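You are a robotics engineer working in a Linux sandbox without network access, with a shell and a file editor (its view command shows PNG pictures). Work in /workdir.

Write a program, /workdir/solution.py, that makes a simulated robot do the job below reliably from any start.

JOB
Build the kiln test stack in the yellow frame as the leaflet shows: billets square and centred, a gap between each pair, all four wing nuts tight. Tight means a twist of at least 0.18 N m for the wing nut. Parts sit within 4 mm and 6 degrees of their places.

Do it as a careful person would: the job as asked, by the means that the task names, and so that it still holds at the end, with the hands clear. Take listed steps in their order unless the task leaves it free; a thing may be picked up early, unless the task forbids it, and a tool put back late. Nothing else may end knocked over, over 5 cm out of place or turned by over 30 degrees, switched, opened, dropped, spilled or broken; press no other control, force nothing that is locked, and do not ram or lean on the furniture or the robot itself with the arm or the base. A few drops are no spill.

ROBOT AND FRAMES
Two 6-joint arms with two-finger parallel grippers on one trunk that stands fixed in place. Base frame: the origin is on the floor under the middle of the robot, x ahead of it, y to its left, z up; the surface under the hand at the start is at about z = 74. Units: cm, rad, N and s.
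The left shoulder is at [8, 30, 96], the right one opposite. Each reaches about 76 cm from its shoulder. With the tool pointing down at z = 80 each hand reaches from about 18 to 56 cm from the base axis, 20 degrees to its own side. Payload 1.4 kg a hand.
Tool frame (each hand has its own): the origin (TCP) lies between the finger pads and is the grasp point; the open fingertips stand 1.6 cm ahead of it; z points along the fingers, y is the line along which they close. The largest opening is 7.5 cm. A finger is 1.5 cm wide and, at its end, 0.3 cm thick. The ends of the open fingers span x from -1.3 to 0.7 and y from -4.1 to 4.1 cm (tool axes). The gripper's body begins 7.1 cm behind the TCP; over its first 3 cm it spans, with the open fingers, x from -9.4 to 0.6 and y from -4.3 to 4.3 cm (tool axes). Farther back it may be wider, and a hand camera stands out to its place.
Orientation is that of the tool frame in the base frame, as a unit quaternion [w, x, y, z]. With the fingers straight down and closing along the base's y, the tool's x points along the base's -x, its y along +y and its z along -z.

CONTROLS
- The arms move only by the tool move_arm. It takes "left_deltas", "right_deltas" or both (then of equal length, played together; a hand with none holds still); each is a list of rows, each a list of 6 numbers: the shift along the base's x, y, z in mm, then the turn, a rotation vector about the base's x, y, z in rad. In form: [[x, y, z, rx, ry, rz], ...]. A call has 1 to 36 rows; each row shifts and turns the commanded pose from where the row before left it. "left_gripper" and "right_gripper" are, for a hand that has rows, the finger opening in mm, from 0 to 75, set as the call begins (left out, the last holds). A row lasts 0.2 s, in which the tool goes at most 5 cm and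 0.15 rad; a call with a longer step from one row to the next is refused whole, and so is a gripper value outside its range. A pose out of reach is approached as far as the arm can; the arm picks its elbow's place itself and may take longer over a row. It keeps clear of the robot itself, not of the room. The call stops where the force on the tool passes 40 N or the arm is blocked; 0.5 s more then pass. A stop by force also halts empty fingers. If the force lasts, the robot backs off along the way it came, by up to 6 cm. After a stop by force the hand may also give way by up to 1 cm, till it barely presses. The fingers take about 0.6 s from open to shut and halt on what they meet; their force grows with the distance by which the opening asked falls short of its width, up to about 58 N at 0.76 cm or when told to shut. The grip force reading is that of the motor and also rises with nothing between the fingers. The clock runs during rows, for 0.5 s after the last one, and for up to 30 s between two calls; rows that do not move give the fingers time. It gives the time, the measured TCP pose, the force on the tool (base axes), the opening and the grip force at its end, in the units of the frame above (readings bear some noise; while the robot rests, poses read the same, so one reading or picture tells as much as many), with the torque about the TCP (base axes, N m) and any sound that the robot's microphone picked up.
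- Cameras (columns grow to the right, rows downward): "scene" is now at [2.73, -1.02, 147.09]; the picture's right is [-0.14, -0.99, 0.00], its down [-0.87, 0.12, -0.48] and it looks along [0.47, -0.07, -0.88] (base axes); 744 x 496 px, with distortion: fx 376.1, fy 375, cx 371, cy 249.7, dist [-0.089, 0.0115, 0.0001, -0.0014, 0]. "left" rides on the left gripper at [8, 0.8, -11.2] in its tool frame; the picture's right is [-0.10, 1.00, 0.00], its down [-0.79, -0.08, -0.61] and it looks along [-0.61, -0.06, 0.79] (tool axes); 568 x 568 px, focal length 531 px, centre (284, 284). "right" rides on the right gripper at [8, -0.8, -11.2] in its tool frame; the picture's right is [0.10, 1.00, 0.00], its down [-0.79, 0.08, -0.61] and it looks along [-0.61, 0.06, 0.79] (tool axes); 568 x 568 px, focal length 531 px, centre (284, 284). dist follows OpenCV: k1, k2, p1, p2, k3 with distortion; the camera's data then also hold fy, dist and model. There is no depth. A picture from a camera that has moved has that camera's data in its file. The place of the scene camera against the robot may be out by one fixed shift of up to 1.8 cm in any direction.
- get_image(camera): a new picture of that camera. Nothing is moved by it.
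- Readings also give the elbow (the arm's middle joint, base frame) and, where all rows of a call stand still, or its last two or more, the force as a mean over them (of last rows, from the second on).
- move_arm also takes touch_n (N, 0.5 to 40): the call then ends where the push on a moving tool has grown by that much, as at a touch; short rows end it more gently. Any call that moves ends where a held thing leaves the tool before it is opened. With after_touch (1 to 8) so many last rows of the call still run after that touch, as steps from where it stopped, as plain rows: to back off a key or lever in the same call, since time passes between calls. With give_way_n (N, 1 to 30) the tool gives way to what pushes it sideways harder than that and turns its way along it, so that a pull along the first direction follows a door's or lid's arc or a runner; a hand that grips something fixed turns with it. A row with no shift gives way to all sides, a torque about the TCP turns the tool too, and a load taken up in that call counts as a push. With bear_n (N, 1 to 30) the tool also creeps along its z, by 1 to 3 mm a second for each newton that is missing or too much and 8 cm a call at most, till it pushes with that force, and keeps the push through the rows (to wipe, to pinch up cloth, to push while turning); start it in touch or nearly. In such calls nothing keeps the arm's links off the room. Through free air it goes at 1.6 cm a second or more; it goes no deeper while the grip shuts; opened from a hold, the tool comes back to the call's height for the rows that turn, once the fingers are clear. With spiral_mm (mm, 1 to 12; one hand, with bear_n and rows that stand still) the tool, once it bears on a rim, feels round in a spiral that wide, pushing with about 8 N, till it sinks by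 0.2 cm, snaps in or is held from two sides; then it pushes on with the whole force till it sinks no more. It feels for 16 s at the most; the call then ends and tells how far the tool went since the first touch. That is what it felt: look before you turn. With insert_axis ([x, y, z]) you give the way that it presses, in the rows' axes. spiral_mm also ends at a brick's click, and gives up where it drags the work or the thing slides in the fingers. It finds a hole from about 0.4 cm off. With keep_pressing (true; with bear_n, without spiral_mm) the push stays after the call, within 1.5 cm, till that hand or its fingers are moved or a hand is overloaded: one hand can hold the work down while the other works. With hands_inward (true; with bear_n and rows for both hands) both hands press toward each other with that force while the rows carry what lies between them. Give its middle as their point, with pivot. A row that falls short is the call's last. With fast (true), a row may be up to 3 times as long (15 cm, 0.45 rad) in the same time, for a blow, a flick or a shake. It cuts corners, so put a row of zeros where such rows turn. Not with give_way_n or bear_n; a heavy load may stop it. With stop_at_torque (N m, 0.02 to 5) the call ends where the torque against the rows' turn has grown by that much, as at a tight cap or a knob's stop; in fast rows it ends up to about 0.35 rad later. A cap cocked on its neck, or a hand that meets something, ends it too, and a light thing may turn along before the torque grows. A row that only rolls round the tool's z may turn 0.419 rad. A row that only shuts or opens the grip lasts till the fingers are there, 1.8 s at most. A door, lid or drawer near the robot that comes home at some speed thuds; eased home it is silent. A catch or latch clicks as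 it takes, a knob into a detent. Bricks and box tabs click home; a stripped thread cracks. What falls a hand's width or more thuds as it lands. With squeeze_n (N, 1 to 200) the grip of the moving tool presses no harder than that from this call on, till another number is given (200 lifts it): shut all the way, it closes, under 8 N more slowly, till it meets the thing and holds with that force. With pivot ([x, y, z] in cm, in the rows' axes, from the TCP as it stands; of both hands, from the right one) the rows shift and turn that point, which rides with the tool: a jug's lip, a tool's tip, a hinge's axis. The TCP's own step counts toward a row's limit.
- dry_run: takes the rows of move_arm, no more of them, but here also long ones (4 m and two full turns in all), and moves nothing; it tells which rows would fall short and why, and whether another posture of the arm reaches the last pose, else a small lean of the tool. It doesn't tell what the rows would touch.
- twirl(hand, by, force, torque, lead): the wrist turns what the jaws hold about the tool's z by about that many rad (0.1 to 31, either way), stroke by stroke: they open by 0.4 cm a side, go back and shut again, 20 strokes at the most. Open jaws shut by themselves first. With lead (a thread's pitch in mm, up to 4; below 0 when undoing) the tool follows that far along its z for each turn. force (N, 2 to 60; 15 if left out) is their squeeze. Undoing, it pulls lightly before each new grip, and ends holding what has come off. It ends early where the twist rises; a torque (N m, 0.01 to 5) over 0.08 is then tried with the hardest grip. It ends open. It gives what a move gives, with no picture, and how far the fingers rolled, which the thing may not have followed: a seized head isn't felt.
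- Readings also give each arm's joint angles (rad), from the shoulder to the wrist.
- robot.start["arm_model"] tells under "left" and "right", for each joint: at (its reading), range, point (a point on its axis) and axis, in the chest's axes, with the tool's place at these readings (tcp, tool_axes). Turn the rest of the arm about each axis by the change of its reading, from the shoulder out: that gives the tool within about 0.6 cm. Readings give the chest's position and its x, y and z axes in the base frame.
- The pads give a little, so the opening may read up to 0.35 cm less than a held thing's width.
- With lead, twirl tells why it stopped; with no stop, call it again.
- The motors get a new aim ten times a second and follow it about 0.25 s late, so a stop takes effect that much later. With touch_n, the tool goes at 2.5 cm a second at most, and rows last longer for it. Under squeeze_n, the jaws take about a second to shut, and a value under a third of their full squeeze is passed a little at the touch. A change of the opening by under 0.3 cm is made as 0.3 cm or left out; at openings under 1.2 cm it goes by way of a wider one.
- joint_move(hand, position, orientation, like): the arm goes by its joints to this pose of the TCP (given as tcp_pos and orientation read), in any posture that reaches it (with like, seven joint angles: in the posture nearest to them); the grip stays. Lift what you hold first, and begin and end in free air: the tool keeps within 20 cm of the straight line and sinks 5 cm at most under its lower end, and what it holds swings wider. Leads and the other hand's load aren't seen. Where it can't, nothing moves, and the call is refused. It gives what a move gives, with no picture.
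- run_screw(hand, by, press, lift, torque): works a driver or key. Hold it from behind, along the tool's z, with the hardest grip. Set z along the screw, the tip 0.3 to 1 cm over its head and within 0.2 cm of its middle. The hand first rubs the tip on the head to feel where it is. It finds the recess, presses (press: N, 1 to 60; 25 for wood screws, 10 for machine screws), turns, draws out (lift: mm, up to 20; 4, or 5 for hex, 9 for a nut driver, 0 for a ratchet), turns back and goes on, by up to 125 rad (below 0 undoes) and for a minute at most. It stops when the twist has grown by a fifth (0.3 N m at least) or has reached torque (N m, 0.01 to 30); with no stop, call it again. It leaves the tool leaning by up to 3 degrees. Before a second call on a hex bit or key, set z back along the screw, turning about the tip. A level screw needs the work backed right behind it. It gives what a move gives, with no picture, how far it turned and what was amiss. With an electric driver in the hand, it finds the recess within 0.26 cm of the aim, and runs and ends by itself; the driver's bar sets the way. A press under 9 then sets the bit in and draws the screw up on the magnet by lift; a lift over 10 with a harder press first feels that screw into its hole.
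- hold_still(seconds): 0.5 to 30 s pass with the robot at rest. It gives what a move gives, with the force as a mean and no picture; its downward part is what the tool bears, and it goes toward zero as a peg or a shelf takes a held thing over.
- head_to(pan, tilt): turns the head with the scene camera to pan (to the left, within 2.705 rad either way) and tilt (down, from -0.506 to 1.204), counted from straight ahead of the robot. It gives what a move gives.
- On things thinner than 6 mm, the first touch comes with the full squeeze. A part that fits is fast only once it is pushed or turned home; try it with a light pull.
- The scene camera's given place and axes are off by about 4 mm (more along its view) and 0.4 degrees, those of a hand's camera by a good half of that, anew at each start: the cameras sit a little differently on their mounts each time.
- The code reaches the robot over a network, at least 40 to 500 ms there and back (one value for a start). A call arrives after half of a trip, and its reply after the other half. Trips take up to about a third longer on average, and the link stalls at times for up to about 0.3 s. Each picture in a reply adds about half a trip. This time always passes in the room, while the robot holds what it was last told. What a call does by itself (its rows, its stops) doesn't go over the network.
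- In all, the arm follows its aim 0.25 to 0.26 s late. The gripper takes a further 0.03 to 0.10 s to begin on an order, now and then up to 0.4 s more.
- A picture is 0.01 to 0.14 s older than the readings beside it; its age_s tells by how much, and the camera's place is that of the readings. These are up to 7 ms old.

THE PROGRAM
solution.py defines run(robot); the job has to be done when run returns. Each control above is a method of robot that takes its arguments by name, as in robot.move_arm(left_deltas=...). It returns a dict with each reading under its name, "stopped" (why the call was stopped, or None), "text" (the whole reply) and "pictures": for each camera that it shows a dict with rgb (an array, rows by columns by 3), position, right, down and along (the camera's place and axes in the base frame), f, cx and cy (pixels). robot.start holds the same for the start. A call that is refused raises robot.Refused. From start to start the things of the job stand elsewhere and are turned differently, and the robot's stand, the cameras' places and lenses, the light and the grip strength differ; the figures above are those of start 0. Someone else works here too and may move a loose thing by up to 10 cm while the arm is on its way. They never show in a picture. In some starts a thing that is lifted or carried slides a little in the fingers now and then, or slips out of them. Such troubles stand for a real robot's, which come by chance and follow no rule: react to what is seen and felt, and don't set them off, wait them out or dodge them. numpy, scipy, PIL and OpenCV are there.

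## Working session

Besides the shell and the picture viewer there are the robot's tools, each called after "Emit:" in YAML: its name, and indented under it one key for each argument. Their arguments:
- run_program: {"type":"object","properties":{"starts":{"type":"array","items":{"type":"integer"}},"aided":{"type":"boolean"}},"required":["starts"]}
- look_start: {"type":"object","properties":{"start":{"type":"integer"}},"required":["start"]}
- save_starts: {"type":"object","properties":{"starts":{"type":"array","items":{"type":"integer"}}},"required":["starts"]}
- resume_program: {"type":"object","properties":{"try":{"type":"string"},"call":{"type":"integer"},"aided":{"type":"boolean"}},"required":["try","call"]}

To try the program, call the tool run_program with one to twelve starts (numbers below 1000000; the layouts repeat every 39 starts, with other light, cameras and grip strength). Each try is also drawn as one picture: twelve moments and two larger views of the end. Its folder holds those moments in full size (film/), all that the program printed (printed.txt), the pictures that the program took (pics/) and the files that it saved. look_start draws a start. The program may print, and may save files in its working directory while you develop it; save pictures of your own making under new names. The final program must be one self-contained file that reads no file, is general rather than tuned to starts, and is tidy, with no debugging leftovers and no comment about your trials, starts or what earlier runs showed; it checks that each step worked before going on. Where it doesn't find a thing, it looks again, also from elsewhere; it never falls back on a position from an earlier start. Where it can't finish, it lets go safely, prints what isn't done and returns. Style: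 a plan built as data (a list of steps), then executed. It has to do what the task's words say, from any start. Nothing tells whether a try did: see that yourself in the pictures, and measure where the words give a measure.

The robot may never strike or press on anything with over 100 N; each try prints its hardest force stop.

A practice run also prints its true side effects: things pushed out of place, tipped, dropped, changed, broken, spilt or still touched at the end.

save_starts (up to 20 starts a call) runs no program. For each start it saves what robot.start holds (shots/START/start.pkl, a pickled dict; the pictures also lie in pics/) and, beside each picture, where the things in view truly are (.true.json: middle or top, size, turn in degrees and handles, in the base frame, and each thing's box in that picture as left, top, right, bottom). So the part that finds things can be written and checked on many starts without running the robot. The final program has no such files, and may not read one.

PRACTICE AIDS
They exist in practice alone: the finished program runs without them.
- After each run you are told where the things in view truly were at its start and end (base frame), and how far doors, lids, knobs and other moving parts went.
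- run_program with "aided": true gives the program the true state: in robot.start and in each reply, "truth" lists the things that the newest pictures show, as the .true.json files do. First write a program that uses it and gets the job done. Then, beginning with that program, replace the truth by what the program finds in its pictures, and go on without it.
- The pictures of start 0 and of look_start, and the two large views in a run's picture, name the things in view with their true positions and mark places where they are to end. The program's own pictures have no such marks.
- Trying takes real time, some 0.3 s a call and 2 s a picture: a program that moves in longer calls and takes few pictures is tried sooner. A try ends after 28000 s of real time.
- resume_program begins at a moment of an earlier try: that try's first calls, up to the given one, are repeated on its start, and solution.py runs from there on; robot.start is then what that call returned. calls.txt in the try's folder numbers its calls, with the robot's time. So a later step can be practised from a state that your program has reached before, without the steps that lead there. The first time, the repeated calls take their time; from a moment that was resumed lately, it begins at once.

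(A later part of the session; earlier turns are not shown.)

```bash
cd /workdir; cat src/e_arm.py
```

```text
# ---------------------------------------------------------------- the arms

JOINTS = [0, 1, 3, 4, 5, 6]
FRICTION = np.array([4, 11, 7, 5.5, 6.5, 5]) * 1e-3   # how far each moving joint trails its aim
STIFFNESS = np.array([80, 80, 80, 10, 10, 10])         # N m per rad
JERK = 0.0015                                          # how far off its aim a moved joint sticks
JOINT_SETS = np.array(list(itertools.product((0, 1), repeat=6)))[1:]
PARKED = np.array([-1.5, 0.08, 1.75, 1.32, 1.57, 0.0])
TIP = np.array([0.1, 0.0, 1.5])                        # middle of the fingers' ends, tool frame
SIGHT = np.array([-0.42, 0.0, 0.9])                    # where the hand's camera sees past the fingers
STRAIGHT_ELBOW = 0.5                                   # no plan stretches the arm farther
BALL = unit(np.array(list(itertools.product((-1.0, 0.0, 1.0), repeat=3))))

# What calibration finds out about an arm, with the spread expected beforehand.
ERRORS = {"offset": [0.035] * 6, "sag": [0.015] * 4, "play": [0.001],
          "base": [1.0, 1.0, 0.4, 0.01, 0.01, 0.012], "mount": [0.2, 0.15, 0.22, 0.004, 0.004, 0.004]}
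ERROR_AT = dict(zip(ERRORS, np.split(np.arange(23), np.cumsum([len(v) for v in ERRORS.values()])[:-1])))
PLAY = 0.0027


@functools.lru_cache(64)
def hand_spheres(opening):
    """Spheres (x, y, z, radius) that cover the hand, in the tool frame."""
    spheres = []
    finger = ((1.35, -0.35, 0.15), (0.7, -0.9, 0.2), (0.0, -1.5, 0.27), (-1.0, -2.4, 0.38), (-2.0, -3.3, 0.5),
              (-3.2, -5.0, 0.7), (-4.6, -8.7, 0.9), (-6.2, -8.4, 1.15))
    for side, (z, front, radius) in itertools.product((-1, 1), finger):
        back = 0.7 - radius
        for x in np.linspace(front, back, int((back - front) / (0.6 + 1.2 * radius)) + 2):
            spheres.append((x, side * (opening / 2 + radius + 0.03 * (1.5 - z)), z, radius))
    spheres += [(x, y, -7.9, 1.2) for x in np.linspace(-8.5, -0.4, 5) for y in np.linspace(-3.6, 3.6, 5)]
    spheres += [(-4.8, 0, z, 3.2) for z in (-10.5, -13.5, -16.5)] + [(-8.5, 0, -10, 2.0), (-8.5, 0, -16.5, 3.6)]
    spheres += [(x, 0, -11.6, 0.9) for x in np.arange(-1.0, 6.0, 1.2)] + [(7.6, y, -12, 1.9) for y in (-0.5, 0.5)]
    return np.array(spheres)


def hand_outlines(opening, sign):
    """Corner points of the convex pieces of the hand that its own camera sees."""
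    pieces = [[(0.65, 0, 1.5), (0.65, 0.27, 1.5), (-0.47, 0, 1.5), (-1.73, 0, 0.05), (0.65, 0.72, -0.95)],
              [(-1.73, 0, 0.05), (0.65, 0.72, -0.95), (-3.94, 0.15, -2.42), (-7, 0.25, -4), (0.8, 2.3, -5.9),
               (0.9, 2.35, -6.6), (0.7, 2.35, -8), (0.7, 0.4, -8), (-7, 0.3, -8)]]
    outlines = [(np.array(piece) + Y * opening / 2) * (1, side, 1) for piece in pieces for side in (-1, 1)]
    rack = [(x, sign * (opening / 2 - y), z) for x in (-1, 0.8) for y in (-2.3, 3.7) for z in (-6.35, -8)]
    rail = [(x, y, z) for x in (-1, 0.8) for y in (-4.6, 4.6) for z in (-7.35, -9)]
    return outlines + [np.array(rack), np.array(rail)]


class Arm:
    """One arm: its kinematics, what is known of their errors, and its moves."""

    def __init__(self, robot, side):
        self.robot, self.side, self.sign = robot, side, 1 if side == "left" else -1
        start = robot.start
        model = start["arm_model"][side]
        chest = pose(start["chest position"], Rotation.from_matrix(np.array(start["chest axes"]).T).as_matrix())
        self.zero = np.array(model["at"])[JOINTS]
        self.limits = np.array(model["range"])[JOINTS] + (0.05, -0.05)
        self.limits[2, 0] = STRAIGHT_ELBOW - 0.2
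        self.points = carry(chest, np.array(model["point"])[JOINTS])
        self.axes = unit(np.array(model["axis"])[JOINTS] @ chest[:3, :3].T)
        self.home = chest @ pose(model["tcp"], Rotation.from_matrix(np.array(model["tool_axes"]).T).as_matrix())
        self.screws = np.zeros((6, 4, 4))
        for screw, axis, point in zip(self.screws, self.axes, self.points):
            screw[:3, :3], screw[:3, 3] = cross_matrix(axis), np.cross(point, axis)
        self.reset_calibration()
        self.slack, self.play = np.zeros(6), 0.0
        self.held = self.grip = self.span = self.taken_at = None
        self.local = pose()
        self.q = None
        self.read(start)
        self.mount = inverse(self.nominal(self.q)) @ View(start["pictures"][side]).T

    # ---- kinematics

    def links(self, Q):
        angle = (np.asarray(Q) - self.zero)[..., None, None]
        steps = np.eye(4) + np.sin(angle) * self.screws + (1 - np.cos(angle)) * (self.screws @ self.screws)
        for i in range(1, 6):
            steps[..., i, :, :] = steps[..., i - 1, :, :] @ steps[..., i, :, :]
        return steps

    def nominal(self, Q):
        return self.links(Q)[..., 5, :, :] @ self.home

    def skeleton(self, Q):
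        """The tool pose, and a point and the axis of each joint."""
        links = self.links(Q)
        points = np.einsum("...ijk,ik->...ij", links[..., :3, :3], self.points) + links[..., :3, 3]
        return links[..., 5, :, :] @ self.home, points, np.einsum("...ijk,ik->...ij", links[..., :3, :3], self.axes)

    def jacobian(self, Q):
        T, points, axes = self.skeleton(Q)
        return np.concatenate([np.cross(axes, T[..., None, :3, 3] - points), axes], -1).swapaxes(-1, -2)

    def tool(self, Q=None, errors=None):
        """The true tool pose at these motor angles, by the calibration."""
        Q = self.q if Q is None else Q
        errors = self.errors if errors is None else errors
        T, points, axes = self.skeleton(Q)
        weight = T[..., :3, :] @ (-4.4, 0, -11, 1)
        load = (np.cross(weight[..., None, :] - points, -Z) * axes).sum(-1) / 30
        sag = np.r_[0, errors[ERROR_AT["sag"]], 0] * load
        play = np.r_[self.play * (PLAY + errors[ERROR_AT["play"]]), np.zeros(5)]
        about = pose(self.points[0])
        base = nudged(about, errors[ERROR_AT["base"]]) @ inverse(about)
        return self.local @ base @ self.nominal(Q + errors[ERROR_AT["offset"]] + sag - play)

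    def camera(self, q=None, errors=None):
        errors = self.errors if errors is None else errors
        return self.tool(q, errors) @ nudged(self.mount, errors[ERROR_AT["mount"]])

    def solve(self, targets, seed=None):
        """Motor angles for true tool poses, and which of them are within reach."""
        targets = np.asarray(targets)
        wanted = targets.reshape(-1, 4, 4)
        if seed is None:
            wrist = wanted[:, :3, :] @ (-4.4, 0, -17, 1) - self.points[0]
            bearing = np.arctan2(wrist[:, 1], wrist[:, 0])
            heading = np.arctan2(-wanted[:, 0, 1], wanted[:, 1, 1])
            Q = np.tile([0, 0.5, 1.4, 1.1, np.pi / 2, 0], (len(wanted), 1))
            Q[:, 0] = -self.sign * bearing
            Q[:, 5] = np.clip(self.sign * wrapped(heading - bearing), -2, 2)
        else:
            Q = np.broadcast_to(seed, (len(wanted), 6)).copy()
        scale = np.array([1, 1, 1, 20, 20, 20])
        miss, busy = np.zeros(len(Q)), np.arange(len(Q))
        for _ in range(25):
            T = self.tool(Q[busy])
            turns = Rotation.from_matrix(wanted[busy, :3, :3] @ T[:, :3, :3].swapaxes(1, 2)).as_rotvec()
            error = np.c_[wanted[busy, :3, 3] - T[:, :3, 3], turns] * scale
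            miss[busy] = np.linalg.norm(error, axis=1)
            going = miss[busy] > 0.002
            busy, error = busy[going], error[going]
            if not len(busy):
                break
            J = self.jacobian(Q[busy]) * scale[:, None]
            step = np.linalg.solve(J.swapaxes(1, 2) @ J + 0.3 * np.eye(6), J.swapaxes(1, 2) @ error[..., None])[..., 0]
            step /= np.maximum(np.abs(step).max(1, keepdims=True) / 0.4, 1)
            Q[busy] = np.clip(Q[busy] + step, *self.limits.T)
        return Q.reshape(*targets.shape[:-2], 6), (miss < 0.03).reshape(targets.shape[:-2])

    def spheres(self, Q, local, true=True):
        """Middles and radii of spheres given in the tool frame, and of some that cover the forearm."""
        T, points, _ = self.skeleton(Q)
        T = self.tool(Q) if true else T
        hand = local[:, :3] @ T[..., :3, :3].swapaxes(-1, -2) + T[..., None, :3, 3]
        share = np.linspace(0, 1, 6)[:, None]
        forearm = points[..., 2:3, :] * (1 - share) + points[..., 3:4, :] * share
        return np.concatenate([hand, forearm], -2), np.r_[local[:, 3], np.full(6, 4.5)]

    # ---- calibration

    def reset_calibration(self):
        self.errors, self.surprise = np.zeros(23), 0.0
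        self.doubt = np.diag(np.concatenate(list(ERRORS.values())) ** 2)

    def camera_jacobian(self, q=None):
        here = self.camera(q)
        return np.array([twist_between(here, self.camera(q, self.errors + 1e-4 * d)) for d in np.eye(23)]).T / 1e-4

    def learn(self, jacobian, prior, twist, covariance):
        """Kalman update from a fit that turned a prior into this twist and covariance."""
        gain = self.doubt @ jacobian.T @ np.linalg.inv(prior)
        self.errors = self.errors + gain @ twist
        self.doubt = self.doubt - gain @ (prior - covariance) @ gain.T

    def look(self):
        view = View(self.robot.get_image(camera=self.side)["pictures"][self.side])
        self.local = pose()
        view.T = self.camera()
        self.mask(view)
        return view

    def fit(self, view, things, free, screens, needed=0.65, thorough=False):
        """Fits the camera and the free things to a view, and learns from it if it fits well."""
        before = [(node, node.T) for node in (view, *free)]
        jacobian = self.camera_jacobian()
        prior = jacobian @ self.doubt @ jacobian.T + spread(0.04, 0.0012)
        fit = Fit([view], things, {view: prior, **free}, screens).best(*(14, 0.9) if thorough else (3, 0.8), *free)
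        support, points = fit.support(*free)
        twist = twist_between(before[0][1], view.T)
        surprise = twist @ np.linalg.solve(prior, twist)
        note("fit", self.side, [t.kind for t in things], support, points, surprise, twist)
        if support < needed or points < 25 or surprise > 80:
            for node, T in before:
                node.T = T
            return False
        self.local, self.surprise = pose(), surprise
        self.learn(jacobian, prior * max(1, surprise / 15), twist, fit.covariance[:6, :6])
        self.local = view.T @ inverse(self.camera())
        return True

    def mask(self, view, margin=3):
        view.hidden[:] = 0
        for corners in hand_outlines(self.opening, self.sign):
            view.paint(view.hidden, carry(self.tool(), corners))
        view.hidden = cv2.dilate(view.hidden, np.ones((2 * margin + 1,) * 2, np.uint8))
        view.edge_maps.clear()

    def hide_in(self, view):
        """Marks what this arm hides from the scene camera."""
        middles, radii = self.spheres(self.q, hand_spheres(self.opening))
        points = self.skeleton(self.q)[1]
        links = [(a + (b - a) * share, 4.2) for a, b in zip(points, points[1:5]) for share in np.linspace(0, 1, 9)]
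        for middle, radius in [*zip(middles[:-6], radii + 0.5), *links]:
            view.paint(view.hidden, middle + radius * BALL)

    def find_fingertips(self, view):
        """Learns how the camera sits on the hand from where it shows the fingertips."""
        at = ERROR_AT["mount"]
        view.hidden[:] = 0
        view.edge_maps.clear()
        view.T = before = nudged(self.mount, self.errors[at])
        prior = self.doubt[np.ix_(at, at)] + spread(0.03, 0.001)
        fit = Fit([view], [Thing("fingers", pose(), Fingertips(self.opening))], {view: prior}).search(3).refine()
        found = fit.support()[0] > 0.8
        if found:
            self.learn(np.eye(23)[at], prior, twist_between(before, view.T), fit.covariance)
        view.T = self.camera()
        self.mask(view)
        return found

    # ---- moving

    def read(self, reply):
        """Takes the joint angles from a reply, sharpened by its finer tool position."""
        w, x, y, z = reply[self.side + "_orientation"]
        tool = pose(reply[self.side + "_tcp_pos"], Rotation.from_quat([x, y, z, w]).as_matrix())
        q = np.array(reply[self.side + "_joint angles"])[JOINTS]
        scale = np.array([1 / 0.008] * 3 + [1 / 0.0007] * 3)
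        rows = np.vstack([self.jacobian(q) * scale[:, None], np.eye(6) / 0.0005])
        q = q + np.linalg.lstsq(rows, np.r_[twist_between(self.nominal(q), tool) * scale, np.zeros(6)], rcond=None)[0]
        if self.q is not None:
            self.play = float(np.clip(self.play + (q[0] - self.q[0]) / PLAY, -1, 1))
        self.q, self.reply = q, reply
        self.opening = reply[self.side + "_width"]
        self.force, self.torque = np.array(reply[self.side + "_force"]), np.array(reply[self.side + "_ft_torque"])
        if self.held:
            self.held.T = self.tool() @ self.grip

    def send(self, aims, opening=None, **options):
        """Plays motor aims as rows of the commanded tool pose. Tells whether all of them ran."""
        poses = self.nominal(np.vstack([self.q + self.slack, aims]))
        rows = []
        for a, b in zip(poses, poses[1:]):
            twist = twist_between(a, b)
            parts = int(max(norm(twist[:3]) / 4.8, norm(twist[3:]) / 0.145)) + 1
            rows += [(twist * (10, 10, 10, 1, 1, 1) / parts).tolist()] * parts
        if opening is not None:
            options[self.side + "_gripper"] = float(np.clip(10 * opening, 0, 75))
        for i in range(0, len(rows), 36):
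            reply = self.robot.move_arm(**{self.side + "_deltas": rows[i:i + 36]}, **options)
            self.read(reply)
            if self.held:
                check(self.opening > self.span - 0.7, "the %s slipped out of the fingers" % self.held.kind)
            if reply["stopped"] or "out of reach" in reply["text"]:
                return False
        return True

    def follow(self, path, touching=False, wait=0, **options):
        """Follows motor angles, each joint's aim leading by what friction holds it back.

        In touch with something, the lead that the push takes is kept in mind too."""
        path = np.atleast_2d(path)
        start, slack, aims = self.q, self.slack, []
        way, since = np.zeros(6), start.copy()
        for q in path:
            moving = np.abs(q - since) > 0.0008
            way = np.where(moving, np.sign(q - since), way)
            if not aims and len(path) > 1:
                first = np.sign(path[:4][-1] - start) * (np.abs(path[:4][-1] - start) > 0.002)
                aims.append(start + np.where(first != 0, 0.8 * first * FRICTION, slack))
            since = np.where(moving, q, since)
            aims.append(q + np.where(way != 0, way * FRICTION, slack))
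        done = self.send([start + slack] * wait + aims, **options)
        lead = aims[-1] - self.q
        if not done:
            line = np.vstack([np.linspace(a, b, 10) for a, b in zip([start + slack] + aims, aims)])
            apart = np.linalg.norm((self.nominal(line) - self.nominal(self.q))[:, :3, 3], axis=1)
            self.slack = (line[apart.argmin()] - self.q) * ("row's line" in self.reply["text"])
        elif touching:
            self.slack = lead
        else:
            followed = (way != 0) & (np.abs(self.q - start) > 0.0015)
            lead = np.clip(lead, -1.4 * FRICTION, 1.4 * FRICTION)
            self.slack = np.where(followed, (lead + way * FRICTION) / 2, np.clip(lead, -FRICTION, FRICTION))
        return done

    def glide(self, corners, speed=4.0, **options):
        """Goes through motor angles in straight joint moves, easing out and in."""
        corners = np.vstack([self.q, corners])
        self.local = pose()
        path = []
        for a, b in zip(corners, corners[1:]):
            T = self.nominal(a + (b - a) * np.linspace(0, 1, 5)[:, None])
            twists = np.array([twist_between(u, v) for u, v in zip(T, T[1:])])
            length = max(np.linalg.norm(twists[:, :3], axis=1).sum(), 30 * np.linalg.norm(twists[:, 3:], axis=1).sum())
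            path.append(a + (b - a) * eased(length, speed)[:, None])
        return self.follow(np.vstack(path), **options)

    def line(self, target, speed=1.5, **options):
        """Moves the tool straight to a true pose, as far as that is within reach."""
        here = self.tool()
        twist = twist_between(here, target)
        shares = eased(max(norm(twist[:3]), 25 * norm(twist[3:])), speed)
        path, reached = self.solve([nudged(here, twist * share) for share in shares], self.q)
        path = path[np.logical_and.accumulate(reached)]
        return bool(len(path)) and self.follow(path, **options) and bool(reached.all())

    def settle(self, target, within=0.08, points=(TIP,), depth=1.0, tries=6):
        """Creeps till some points of the tool are where the target pose has them.

        The joints move in small jerks, so only those that are worth it are moved."""
        weights = np.array([1, 1, depth])
        for attempt in range(tries + 1):
            here, J = self.tool(), self.jacobian(self.q)
            offsets = (carry(target, points) - carry(here, points)) * weights
            tilt = twist_between(here, target)[3:]
            miss = max(np.linalg.norm(offsets, axis=1).max(), 3 * norm(tilt))
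            if miss < within or attempt == tries or norm(self.force) > 18:
                break
            levers = carry(here, points) - here[:3, 3]
            rows = np.vstack([((J[:3].T + np.cross(J[3:].T, lever)) * weights).T for lever in levers] + [3 * J[3:]])
            error = np.r_[offsets.ravel(), 3 * tilt]
            steps = [np.linalg.lstsq(np.vstack([rows * chosen, np.eye(6)]), np.r_[error, np.zeros(6)], rcond=None)[0] for chosen in JOINT_SETS]
            costs = [norm(error - rows @ step) ** 2 + norm(rows * chosen * JERK) ** 2 for step, chosen in zip(steps, JOINT_SETS)]
            self.follow(self.q + steps[int(np.argmin(costs))])
        note("settle", attempt, miss)
        return miss

    def set_fingers(self, opening, squeeze=200):
        self.send([self.q + self.slack], opening, squeeze_n=squeeze)

    def relax(self):
        """Stops pushing on what the hand touches."""
        self.send([self.q])
        self.slack = np.zeros(6)

    def feel_in(self, way):
        """Bears on a rim and feels round till the held thing sinks along the way."""
        way = self.nominal(self.q)[:3, :3] @ self.tool()[:3, :3].T @ way
        self.send([self.q + self.slack] * 2, bear_n=8, spiral_mm=3, insert_axis=way.tolist())
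        self.slack = -self.jacobian(self.q).T @ np.r_[self.force / 100, self.torque] / STIFFNESS

    def is_parked(self):
        return np.abs(self.q - PARKED).max() < 0.1

    def hold(self, thing):
        self.held, self.grip, self.span = thing, inverse(self.tool()) @ thing.T, self.opening


def eased(length, speed):
    """Shares of a way, row by row, that start and end slowly."""
    count = int(1.5 * length / speed) + (3 if length > 0.5 else 1)
    share = np.arange(1, count + 1) / count
    return share * share * (3 - 2 * share)
```

```bash
cd /workdir; cat src/g_scene.py src/i_nearer.py
```

```text
# ---------------------------------------------------------------- the room

COUNTS = {"red": 2, "green": 2, "blue": 2, "sticker": 4, "bar": 2, "nut": 4}


class Room:
    """What is known of the things, kept up to date from the cameras. The frame is the datum."""

    def __init__(self, robot):
        self.robot = robot
        self.arms = [Arm(robot, side) for side in ("left", "right")]
        self.frame = self.leaflet = self.table = None
        self.parts = []
        self.blanks = []        # spots that were tried in vain
        self.last_seen = []     # where the part that was missed last had been
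        self.top_billets = None     # the kind and places of the pair that was trued up last
        self.setbacks = 0       # failed attempts at the present step
        self.random = np.random.default_rng(0)
        self.scene_error = np.zeros(6)
        self.head, self.turned = robot.start["head pan, tilt"], 0.0

    def things(self, *but):
        known = [self.frame, self.leaflet, *self.parts]
        return [thing for thing in known if thing and thing not in but]

    def landmarks(self):
        """What a hand's camera goes by: the frame, and the clamp bars once they hide it."""
        return [self.frame] + [part for part in self.parts if part.kind == "bar" and part.placed]

    def loose(self, kind):
        return [part for part in self.parts if part.kind == kind and not part.placed]

    def placed_at(self, kind, goal):
        near = [part for part in self.parts if part.kind == kind and part.placed and norm(part.T[:3, 3] - goal[:3, 3]) < 2.5]
        return near[0] if near else None

    def missing(self, kind):
        return max(0, COUNTS[kind] - sum(part.kind == kind for part in self.parts))

    def forget(self, part):
        self.parts.remove(part)
        self.last_seen = [part.T[:3, 3]]

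    def dismiss(self, part):
        self.forget(part)
        self.blanks.append(part.T[:3, 3])

    def variety(self, count=None):
        """Chance costs that grow with the setbacks, so that a step is tried in other ways."""
        return self.random.uniform(0, 0.8 * min(self.setbacks, 5), count)

    # ---- moving among the things

    def go(self, arm, goal, opening=None):
        """Takes an arm to a posture by a free way, with the other one parked."""
        for other in self.arms:
            if other is not arm:
                self.park(other)
        self.travel(arm, goal, opening)

    def travel(self, arm, goal, opening=None):
        widest = max(arm.opening, opening or 0)
        for margin in (1.8, 0.9, 0.4):
            way = route(arm, goal, self.things(arm.held), margin, widest)
            if way:
                return check(arm.glide(way, opening=opening), "the arm was stopped on its way")
        raise Trouble("no free way for the arm")

    def park(self, arm):
        if not arm.is_parked():
            self.travel(arm, PARKED)

    # ---- the scene camera

    def scene(self, turned=0.0):
        """A view from the head with the arms out of the way, its pose put right by the frame."""
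        for arm in self.arms:
            self.park(arm)
        if turned != self.turned:
            self.robot.head_to(pan=self.head[0] + turned, tilt=self.head[1])
            self.turned = turned
        view = View(self.robot.get_image(camera="scene")["pictures"]["scene"])
        given = view.T
        view.T = nudged(given, self.scene_error)
        for arm in self.arms:
            arm.hide_in(view)
        view.paint(view.hidden, np.array(list(itertools.product(*np.linspace(*PLATFORM, 9).T[:2], [PLATFORM[1][2]]))))
        if self.frame:
            frame, free = self.frame, {view: spread(0.3, 0.004)}
        else:
            _, x, y, yaw = candidates(view, "frame", TABLE + 1, (42, 0, 40), 1, np.arange(-0.8, 0.81, 0.1))[0]
            frame = Thing("frame", flat(x, y, TABLE, yaw))
            free = {frame: sliding(frame, 1.5, 1.5, 0.08), view: spread((0, 0, 0.8), 0.007)}
        fit = Fit([view], [frame], free, self.parts, spacing=3).search().refine()
        note("scene", fit.support())
        if fit.support()[0] > 0.5:
            self.frame, self.scene_error = frame, twist_between(given, view.T)
        else:
            view.T = nudged(given, self.scene_error)
        return view

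    def in_sight(self, view, part):
        points = carry(part.T, part_spheres(part)[:, :3])
        shown = view.shows(points, 8)
        for thing in self.things(part):
            shown &= ~thing.covers(view.T[:3, 3], points, 0.3)
        return shown.mean() > 0.7

    def survey(self):
        """Finds the parts on the table anew, turning the head where some don't show. Gives the views."""
        views, known = [], [hub_of(nut) for nut in self.loose("nut")]

        def nuts():
            spots = [spot for view in views for spot in TablePlan(view, self.things(), self.table).spots()]
            return self.nuts_at([(score * (1 + 2 * any(norm(place - old) < 1.5 for old in known)), place) for score, place in spots])

        for turned in (0, 0.45, -0.45):
            view = self.scene(turned)
            if not turned:
                self.parts = [part for part in self.parts if not ((part.fallen or lies_low(part.T)) and self.in_sight(view, part))]
            if self.frame:
                views.append(view)
                self.leaflet = self.leaflet or find_leaflet(view, self.frame)
                self.table = self.table or TablePlan(view, self.things())
                self.search(view, [flat_guesses], self.frame.T[:3, 3] + 10 * X, 70, 0.6)
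                if sum(map(self.missing, COUNTS)) == len(nuts()):
                    break
        check(views, "the frame isn't in sight")
        for view in views if self.setbacks else ():
            self.search(view, [fallen_guesses], (self.last_seen + [self.frame.T[:3, 3]])[0], 35, 0.62)
        self.parts += nuts()
        note("survey", [(p.kind, p.T[:2, 3].round(1), round(np.degrees(yaw_of(p.T)))) for p in self.parts if not p.placed], view=view, things=self.parts)
        return views

    def search(self, view, guessers, place, radius, needed):
        """Adds the missing long parts that a view shows around a place with the needed support, and gives them."""
        before = self.parts
        guesses = [guess for kind in COUNTS if kind != "nut" and self.missing(kind) for guesser in guessers
                   for guess in guesser(view, kind, 7 if radius > 10 else 2, self.things(), (*place[:2], radius))]
        for _, support, part in sorted(guesses, key=lambda guess: -guess[0]):
            on_table = self.table.on_table(carry(part.T, [(-9, 0, 0), (0, 0, 0), (9, 0, 0)]), -1 if support > 0.78 else 2).sum() >= 2
            vague = [nut for nut in self.parts if nut.shape is NUT_ANY_WAY]
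            plausible = support > needed and on_table and self.missing(part.kind) and not has_other_paint(view, part)
            if plausible and not overlaps(part, self.things(*vague)):
                self.parts = [other for other in self.parts if not (other in vague and overlaps(part, [other]))] + [part]
        return [part for part in self.parts if part not in before]

    def nuts_at(self, spots):
        nuts = []
        spots = [(score * 0.35 ** sum(norm((place - blank)[:2]) < 2.5 for blank in self.blanks), place) for score, place in spots]
        for score, place in sorted(spots, key=lambda spot: -spot[0]):
            apart = all(thing.distance(place) > 0.6 for thing in self.things() + nuts)
            near = min(norm((place - arm.points[0])[:2]) for arm in self.arms) < 66
            if score > 1.3 * 0.75 ** self.setbacks and apart and near and len(nuts) < self.missing("nut"):
                nuts.append(Thing("nut", flat(*place[:2], TABLE), NUT_ANY_WAY))
        return nuts

    def oversee(self, parts):
        """Measures from the head where parts lie on the stack. Tells whether they all show."""
        view, found = self.scene(), True
        for part in parts:
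            before = part.T
            fit = Fit([view], [part], {part: sliding(part, 0.5, 0.3, 0.02)}, self.things(), spacing=2).search().refine()
            note("overseen", part.kind, fit.support(), twist_between(before, part.T), view=view, things=[self.frame, part])
            if fit.support()[0] < 0.5:
                part.T, found = before, False
        return found

    # ---- the hand cameras

    def calibrate(self, arm, count=6):
        """Looks at the frame from the postures that tell most about the arm's errors, till enough views agree."""
        random = np.random.default_rng(1)
        tools = []
        for yaw, pitch, roll, z, dx, dy in random.uniform((-0.6, -0.2, -0.3, 97, -4, -4), (1.9, 0.55, 0.3, 101, 4, 4), (300, 6)):
            R = turn(-Z * arm.sign * yaw) @ turn(-Y * pitch) @ turn(X * roll) @ DOWN
            eye, sight = R @ arm.mount[:3, 3], R @ SIGHT
            aim = self.frame.T[:3, 3] + (dx, dy, 4)
            tools.append(pose(aim + sight * (z + eye[2] - aim[2]) / sight[2] - eye, R))
        Q, reached = arm.solve(tools)
        Q = Q[reached & (Q[:, 2] > STRAIGHT_ELBOW) & (arm_clearance(arm, Q, self.things()) > 2.9) & (arm.tool(Q)[:, 0, 3] > 20)][:40]
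        jacobians = [arm.camera_jacobian(q) for q in Q]
        good = 0
        for _ in range(3 * count):
            gains = [np.linalg.slogdet(J @ arm.doubt @ J.T + spread(0.08, 0.003))[1] for J in jacobians]
            best = int(np.argmax(gains - 0.8 * np.linalg.norm(Q - arm.q, axis=1) - 9 * (np.abs(Q - arm.q).max(1) < 0.1)))
            self.go(arm, Q[best], (4.0, 7.5, 1.5)[good % 3])
            view = arm.look()
            if good < 3:
                arm.find_fingertips(view)
            good += arm.fit(view, [self.frame], {}, self.parts, 0.7, good < 3)
            if arm.surprise > 20:
                arm.reset_calibration()
                good = 0
            if good == count:
                return
        raise Trouble("the %s hand's camera doesn't make out the frame" % arm.side)

    def look(self, arm):
        """A view from the hand, its pose put right by the frame where that shows."""
        view = arm.look()
        if sum(len(Edges(view, thing, self.things()).points) for thing in self.landmarks()) > 80:
            arm.fit(view, self.landmarks(), {}, self.parts)
        if arm.held:
            arm.held.T = arm.tool() @ arm.grip
        return view

    def find_again(self, arm, part, needed=0.65):
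        """Measures a part that rests on a level support. Tells whether it is about where it was."""
        view = self.look(arm)
        if part.kind == "nut":
            doubt = sliding(part, 0.3, 0.3, 0.1) + rocking(part)
        elif part.fallen:
            doubt = tumbling(part, view.T[:3, 3], 0.25)
        else:
            doubt = sliding(part, 0.8, 0.5, 0.04) + spread((0, 0, 0.6), 0.01) * (is_strip(part) and not lies_low(part.T))
        found = arm.fit(view, [part], {part: doubt}, self.things(), needed) and not has_other_paint(view, part)
        note("found", part.kind, found, part.T[:3, 3], np.degrees(yaw_of(part.T)), view=view, things=[self.frame, part])
        return found

    def confirm(self, arm, part):
        if not self.find_again(arm, part):
            self.dismiss(part)
            raise Trouble("the %s isn't where it was" % part.kind)

    def see_held(self, arm):
        """Measures how the held part sits in the fingers, unless they hide it."""
        if is_pinch(arm.held, inverse(arm.grip)):
            return
        view, part = self.look(arm), arm.held
        expected, results = part.T, []
        closing = arm.tool()[:3, 1]
        ahead = unit(np.cross(closing, Z))
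        axes = np.kron(np.eye(2), np.array([ahead, closing, np.cross(ahead, closing)]).T)
        skew = spinning(part, 0.12) * (part.kind == "nut")
        for along, up, angle, starts, handicap in ((0.18, 0.18, 0.04, 1, 0), (0.25, 0.6, 0.2, 6, 0.03), (2.0, 0.3, 0.1, 6, 0.17)):
            part.T = expected
            prior = axes @ spread((along, 0.06, up), (0.02, angle, 0.015)) @ axes.T + skew
            fit = Fit([view], [part], {part: prior}, self.things(), spacing=6).best(starts, 0.8)
            if slide_to_hole(view, part):
                fit = Fit([view], [part], {part: prior}, self.things(), spacing=6).best(1, 0.8)
            note("held", part.kind, fit.support(), axes.T @ twist_between(expected, part.T), view=view, things=[self.frame, part])
            results.append((fit.support()[0] - handicap, fit.support()[0], part.T))
            if results[-1][0] > 0.75:
                break
        _, support, seen = max(results, key=lambda result: result[0])
        part.T = seen if support > 0.58 else expected
        check(support > 0.58, "the %s doesn't show in the fingers" % part.kind)
        arm.hold(part)


# ---------------------------------------------------------------- parts that lie badly

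def table_gap(room, part, poses, margin=1.0):
    """The least gap of a part, lying at each of the poses, from other things and the table's edge."""
    local = np.array([(x, y, 0) for x in np.linspace(-1, 1, 13) for y in (-1, 0, 1)]) * part.shape.boxes[0, 1]
    points = local @ poses[..., :3, :3].swapaxes(-1, -2) + poses[..., None, :3, 3]
    points[..., 2] = TABLE + 0.5
    gap = clearance(points, np.zeros(len(local)), room.things(part), table=False)
    return np.where(room.table.on_table(points, margin).all(-1), gap, -1.0)


def best_of(costs, count):
    order = np.argsort(costs)[:count]
    return order[np.isfinite(costs[order])]


def free_spots(room, part, gap):
    """Poses in which a part would lie on the table with a gap around it, the nearer ones first."""
    x, y, _ = part.T[:3, 3]
    z = TABLE + height_of(part) / 2
    spots = np.array([flat(*values) for values in room.random.uniform((26, -66, z, -1.6), (58, 66, z, 1.6), (8000, 4))])
    spots = spots[table_gap(room, part, spots, 2 * gap) > gap]
    return spots[np.argsort(np.linalg.norm(spots[:, :2, 3] - (x, y), axis=1) + room.random.uniform(0, 50, len(spots)))[:200]]


def plan_transfer(room, part, picks, spots, onward):
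    """The best move of a part to one of some spots, each with a cost of going on from it, or None."""
    grips, grip_costs = grips_of(part)
    onward = onward + 0.03 * np.linalg.norm(spots[:, :2, 3] - part.T[:2, 3], axis=1)
    spots, onward = spots[np.isfinite(onward)], onward[np.isfinite(onward)]
    moves = []
    for arm, (costs, openings, ways) in picks.items():
        for i in best_of(costs + grip_costs, 6 if len(spots) else 0):
            flip = HALF_TURN if ways[i] else pose()
            total = onward + costs[i] + grip_costs[i] + access(room, arm, part, spots @ grips[i], HOVER, [width_of(part) + 1.7])[0]
            moves.append(Move(total.min(), arm, part, flip @ grips[i], openings[i], spots[total.argmin()] @ flip))
    return cheapest(moves)


def plan_relay(room, part, goal, picks):
    """A move to a spot on the table from where the part can be taken to its goal, or None."""
    grips, grip_costs = grips_of(part)
    spots = free_spots(room, part, 1.2)
    onward = np.full(len(spots), np.inf)
    for arm in room.arms if len(spots) else ():
        costs = place_options(room, arm, part, goal, grips)[0] + grip_costs
        for i in best_of(np.where(np.abs(grips[:, 0, 3]) < 5, costs, np.inf), 2):
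            onward = np.minimum(onward, costs[i] + access(room, arm, part, spots @ grips[i], HOVER, [width_of(part) + 1.7], 0.12)[0])
    return plan_transfer(room, part, picks, spots, onward)


def lay_flat(room, part):
    """Lays a fallen part flat on the table. One on its edge is leaned over till it drops on its face."""
    spots = free_spots(room, part, 2.8 if is_on_edge(part) else 1.2)
    if is_on_edge(part):
        leaning = [spot @ pose(R=turn(X * room.random.choice((-0.87, 0.87)))) for spot in spots]
        spots = np.array([raised(T, TABLE + 0.25 - lowest_of(T, corners_of(part))) for T in leaning]).reshape(-1, 4, 4)
    move = plan_transfer(room, part, all_picks(room, part), spots, 0.1 * np.abs(spots[:, 0, 3] - 40))
    check(move, "the fallen %s can't be taken as it lies" % part.kind)
    note("lay flat", move.arm.side, move.cost, part.T[:3, 3], is_on_edge(part), move.grip[:3, 3], np.arccos(-move.grip[2, 2]), move.goal[:2, 3], np.degrees(yaw_of(move.goal)))
    arm = move.arm
    pick(room, move)
    if not is_on_edge(part):
        lay_down(room, arm, move.goal, 0.3)
        part.fallen = False
        return
    room.go(arm, arm.solve(raised(tool_for(arm, move.goal), 3))[0])
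    arm.line(tool_for(arm, move.goal), 1.0)
    arm.held = None
    room.forget(part)
    arm.set_fingers(width_of(part) + 0.7)
    arm.line(arm.tool() @ pose(-3 * Z), 0.7)
    arm.line(raised(arm.tool(), 3))


def trailing(T, hole, paths, wheelbase):
    """Poses of a strip that is pulled by a hole along each path, its far end trailing."""
    toward = np.tile(np.sign(hole) * T[:3, 0], (len(paths), 1))
    poses = np.tile(T, (*paths.shape[:2], 1, 1))
    for i in range(1, paths.shape[1]):
        toward = unit(paths[:, i] - paths[:, i - 1] + wheelbase * toward)
        poses[:, i, :3, 0] = np.sign(hole) * toward
        poses[:, i, :3, 1] = np.cross(Z, poses[:, i, :3, 0])
        poses[:, i, :2, 3] = (paths[:, i] - abs(hole) * toward)[:, :2]
    return poses


def stretch(arm, poses, grip):
    """How far out the wrist has to be to take a strip at these poses."""
    wrists = [poses[..., :2, :] @ (way @ grip @ (-4.4, 0, -22, 1)) for way in (pose(), HALF_TURN)]
    return np.linalg.norm(np.array(wrists) - arm.points[0, :2], axis=-1).min(0)


def poking(point, R):
    """The tool pose that has the lowest corner of the shut fingers at a point."""
    corners = FINGER_ENDS @ R.T
    lowest = corners[corners[:, 2] < corners[:, 2].min() + 0.05].mean(0)
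    return pose(point - lowest, R)


class Drag:
    """How one arm pulls a strip over the table with its fingertips in a hole."""

    def __init__(self, cost, arm, part, hole, R, path):
        self.cost, self.arm, self.part, self.hole, self.R, self.path = cost, arm, part, hole, R, path

    def start(self):
        return carry(self.part.T, (self.hole, 0, HEIGHT[self.part.kind] / 2))


def plan_drag(room, part):
    random = room.random
    grips, grip_costs = grips_of(part)
    usual = grips[np.argmin(grip_costs)]
    drags = []
    for arm, hole in itertools.product(room.arms, (-ROD_X, ROD_X)):
        start = carry(part.T, (hole, 0, HEIGHT[part.kind] / 2))
        bearing = np.arctan2(*(start - arm.points[0])[1::-1])
        leans = np.array(list(itertools.product((0, -0.3, 0.3, -0.6, 0.6), range(len(POKES)))))
        Rs = np.array([turn(Z * (bearing + swing)) @ turn(-Y * POKES[int(i)][0]) @ DOWN @ turn(Z * POKES[int(i)][1]) for swing, i in leans])
        costs = access(room, arm, part, [poking(start - 0.5 * Z, R) for R in Rs], 3.5, [0.0], 0.1)[0]
        costs += 0.4 * np.abs(leans[:, 0]) + 0.25 * leans[:, 1]
        if not np.isfinite(costs).any():
            continue
        angles = bearing + np.pi + random.uniform(-1.7, 1.7, (400, 1)) * (1, 0.6) + random.normal(0, 0.4, (400, 2)) * (0, 1)
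        legs = np.dstack([np.cos(angles), np.sin(angles), 0 * angles]) * random.uniform(1.5, 16, (400, 2, 1))
        paths = start + np.cumsum(np.repeat(np.concatenate([0 * legs[:, :1], legs / 8], 1), (1, 8, 8), 1), 1)
        outcomes = np.array([trailing(part.T, hole, paths, wheelbase) for wheelbase in (12.5, 25)])
        gaps = table_gap(room, part, outcomes)
        travel = np.linalg.norm(paths - start, axis=2)
        short = np.maximum(np.minimum(1.2, gaps[..., :1] - 0.3 + 0.1 * travel) - gaps, 0).max((0, 2))
        scores = 0.3 * np.maximum(stretch(arm, outcomes[:, :, -1], usual).mean(0), 43) + 5 * short + 0.03 * np.abs(legs).sum((1, 2))
        scores[(short > 0.6) | (travel[:, -1] < 4)] = np.inf
        for i, j in itertools.product(best_of(costs, 4), best_of(scores, 14)):
            drags.append(Drag(costs[i] + scores[j], arm, part, hole, Rs[i], paths[j] - start))
    for drag in sorted(drags, key=lambda drag: drag.cost)[:150]:
        Q, reached = drag.arm.solve([poking(drag.start() + shift - 0.3 * Z, drag.R) for shift in drag.path[::2]])
        if reached.all() and Q[:, 2].min() > STRAIGHT_ELBOW and arm_clearance(drag.arm, Q, room.things(part), 0.0).min() > 0.3:
            return drag
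    return None


POKES = ((0.6, 0), (0.78, 0), (0.9, 0.8), (0.9, -0.8), (1.08, 0.95), (1.08, -0.95))      # pitch, roll


def pull_over(room, drag):
    arm, part = drag.arm, drag.part
    room.go(arm, arm.solve(poking(drag.start() + 3 * Z, drag.R))[0], 0.0)
    room.confirm(arm, part)
    start = drag.start()
    arm.line(poking(start + 0.6 * Z, drag.R))
    arm.settle(poking(start + 0.6 * Z, drag.R), 0.12, depth=0.3, tries=4)
    arm.line(poking(start - 0.7 * Z, drag.R), 0.6, touching=True)
    note("poked", twist_between(poking(start, drag.R), arm.tool()), arm.force)
    shifts = np.vstack([np.linspace(a, b, int(norm(b - a) / 0.7) + 2)[1:] for a, b in zip(drag.path, drag.path[1:])])
    arm.slack = np.clip(arm.slack, -2 * FRICTION, 2 * FRICTION)
    arm.follow(arm.solve([poking(start + shift - 0.7 * Z, drag.R) for shift in shifts], arm.q)[0], touching=True)
    note("dragged", twist_between(poking(start + drag.path[-1], drag.R), arm.tool()), arm.force, drag.path[[8, 16], :2])
    arm.line(raised(arm.tool(), 4))
    part.T = trailing(part.T, drag.hole, (start + drag.path)[None], 18)[0, -1]
    note("expected", part.T[:2, 3], np.degrees(yaw_of(part.T)))
    room.last_seen = [part.T[:3, 3], start]
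    room.survey()


def bring_nearer(room, picks, goal):
    """Lays one of the parts where it can be taken from, or else pulls one nearer."""
    move = cheapest([plan_relay(room, part, goal, options) for part, options in picks.items()
                     if any(np.isfinite(costs).any() for costs, _, _ in options.values())])
    if move:
        note("relay", move.arm.side, move.cost, move.part.T[:2, 3], move.grip[:3, 3], np.arccos(-move.grip[2, 2]), move.goal[:2, 3], np.degrees(yaw_of(move.goal)))
        pick(room, move)
        lay_down(room, move.arm, move.goal, 0.3)
        return
    drag = cheapest([plan_drag(room, part) for part in picks])
    check(drag, "no part of that kind is within reach")
    note("drag", drag.arm.side, drag.cost, drag.start(), np.arccos(-drag.R[2, 2]), drag.path[[8, 16], :2])
    pull_over(room, drag)
```

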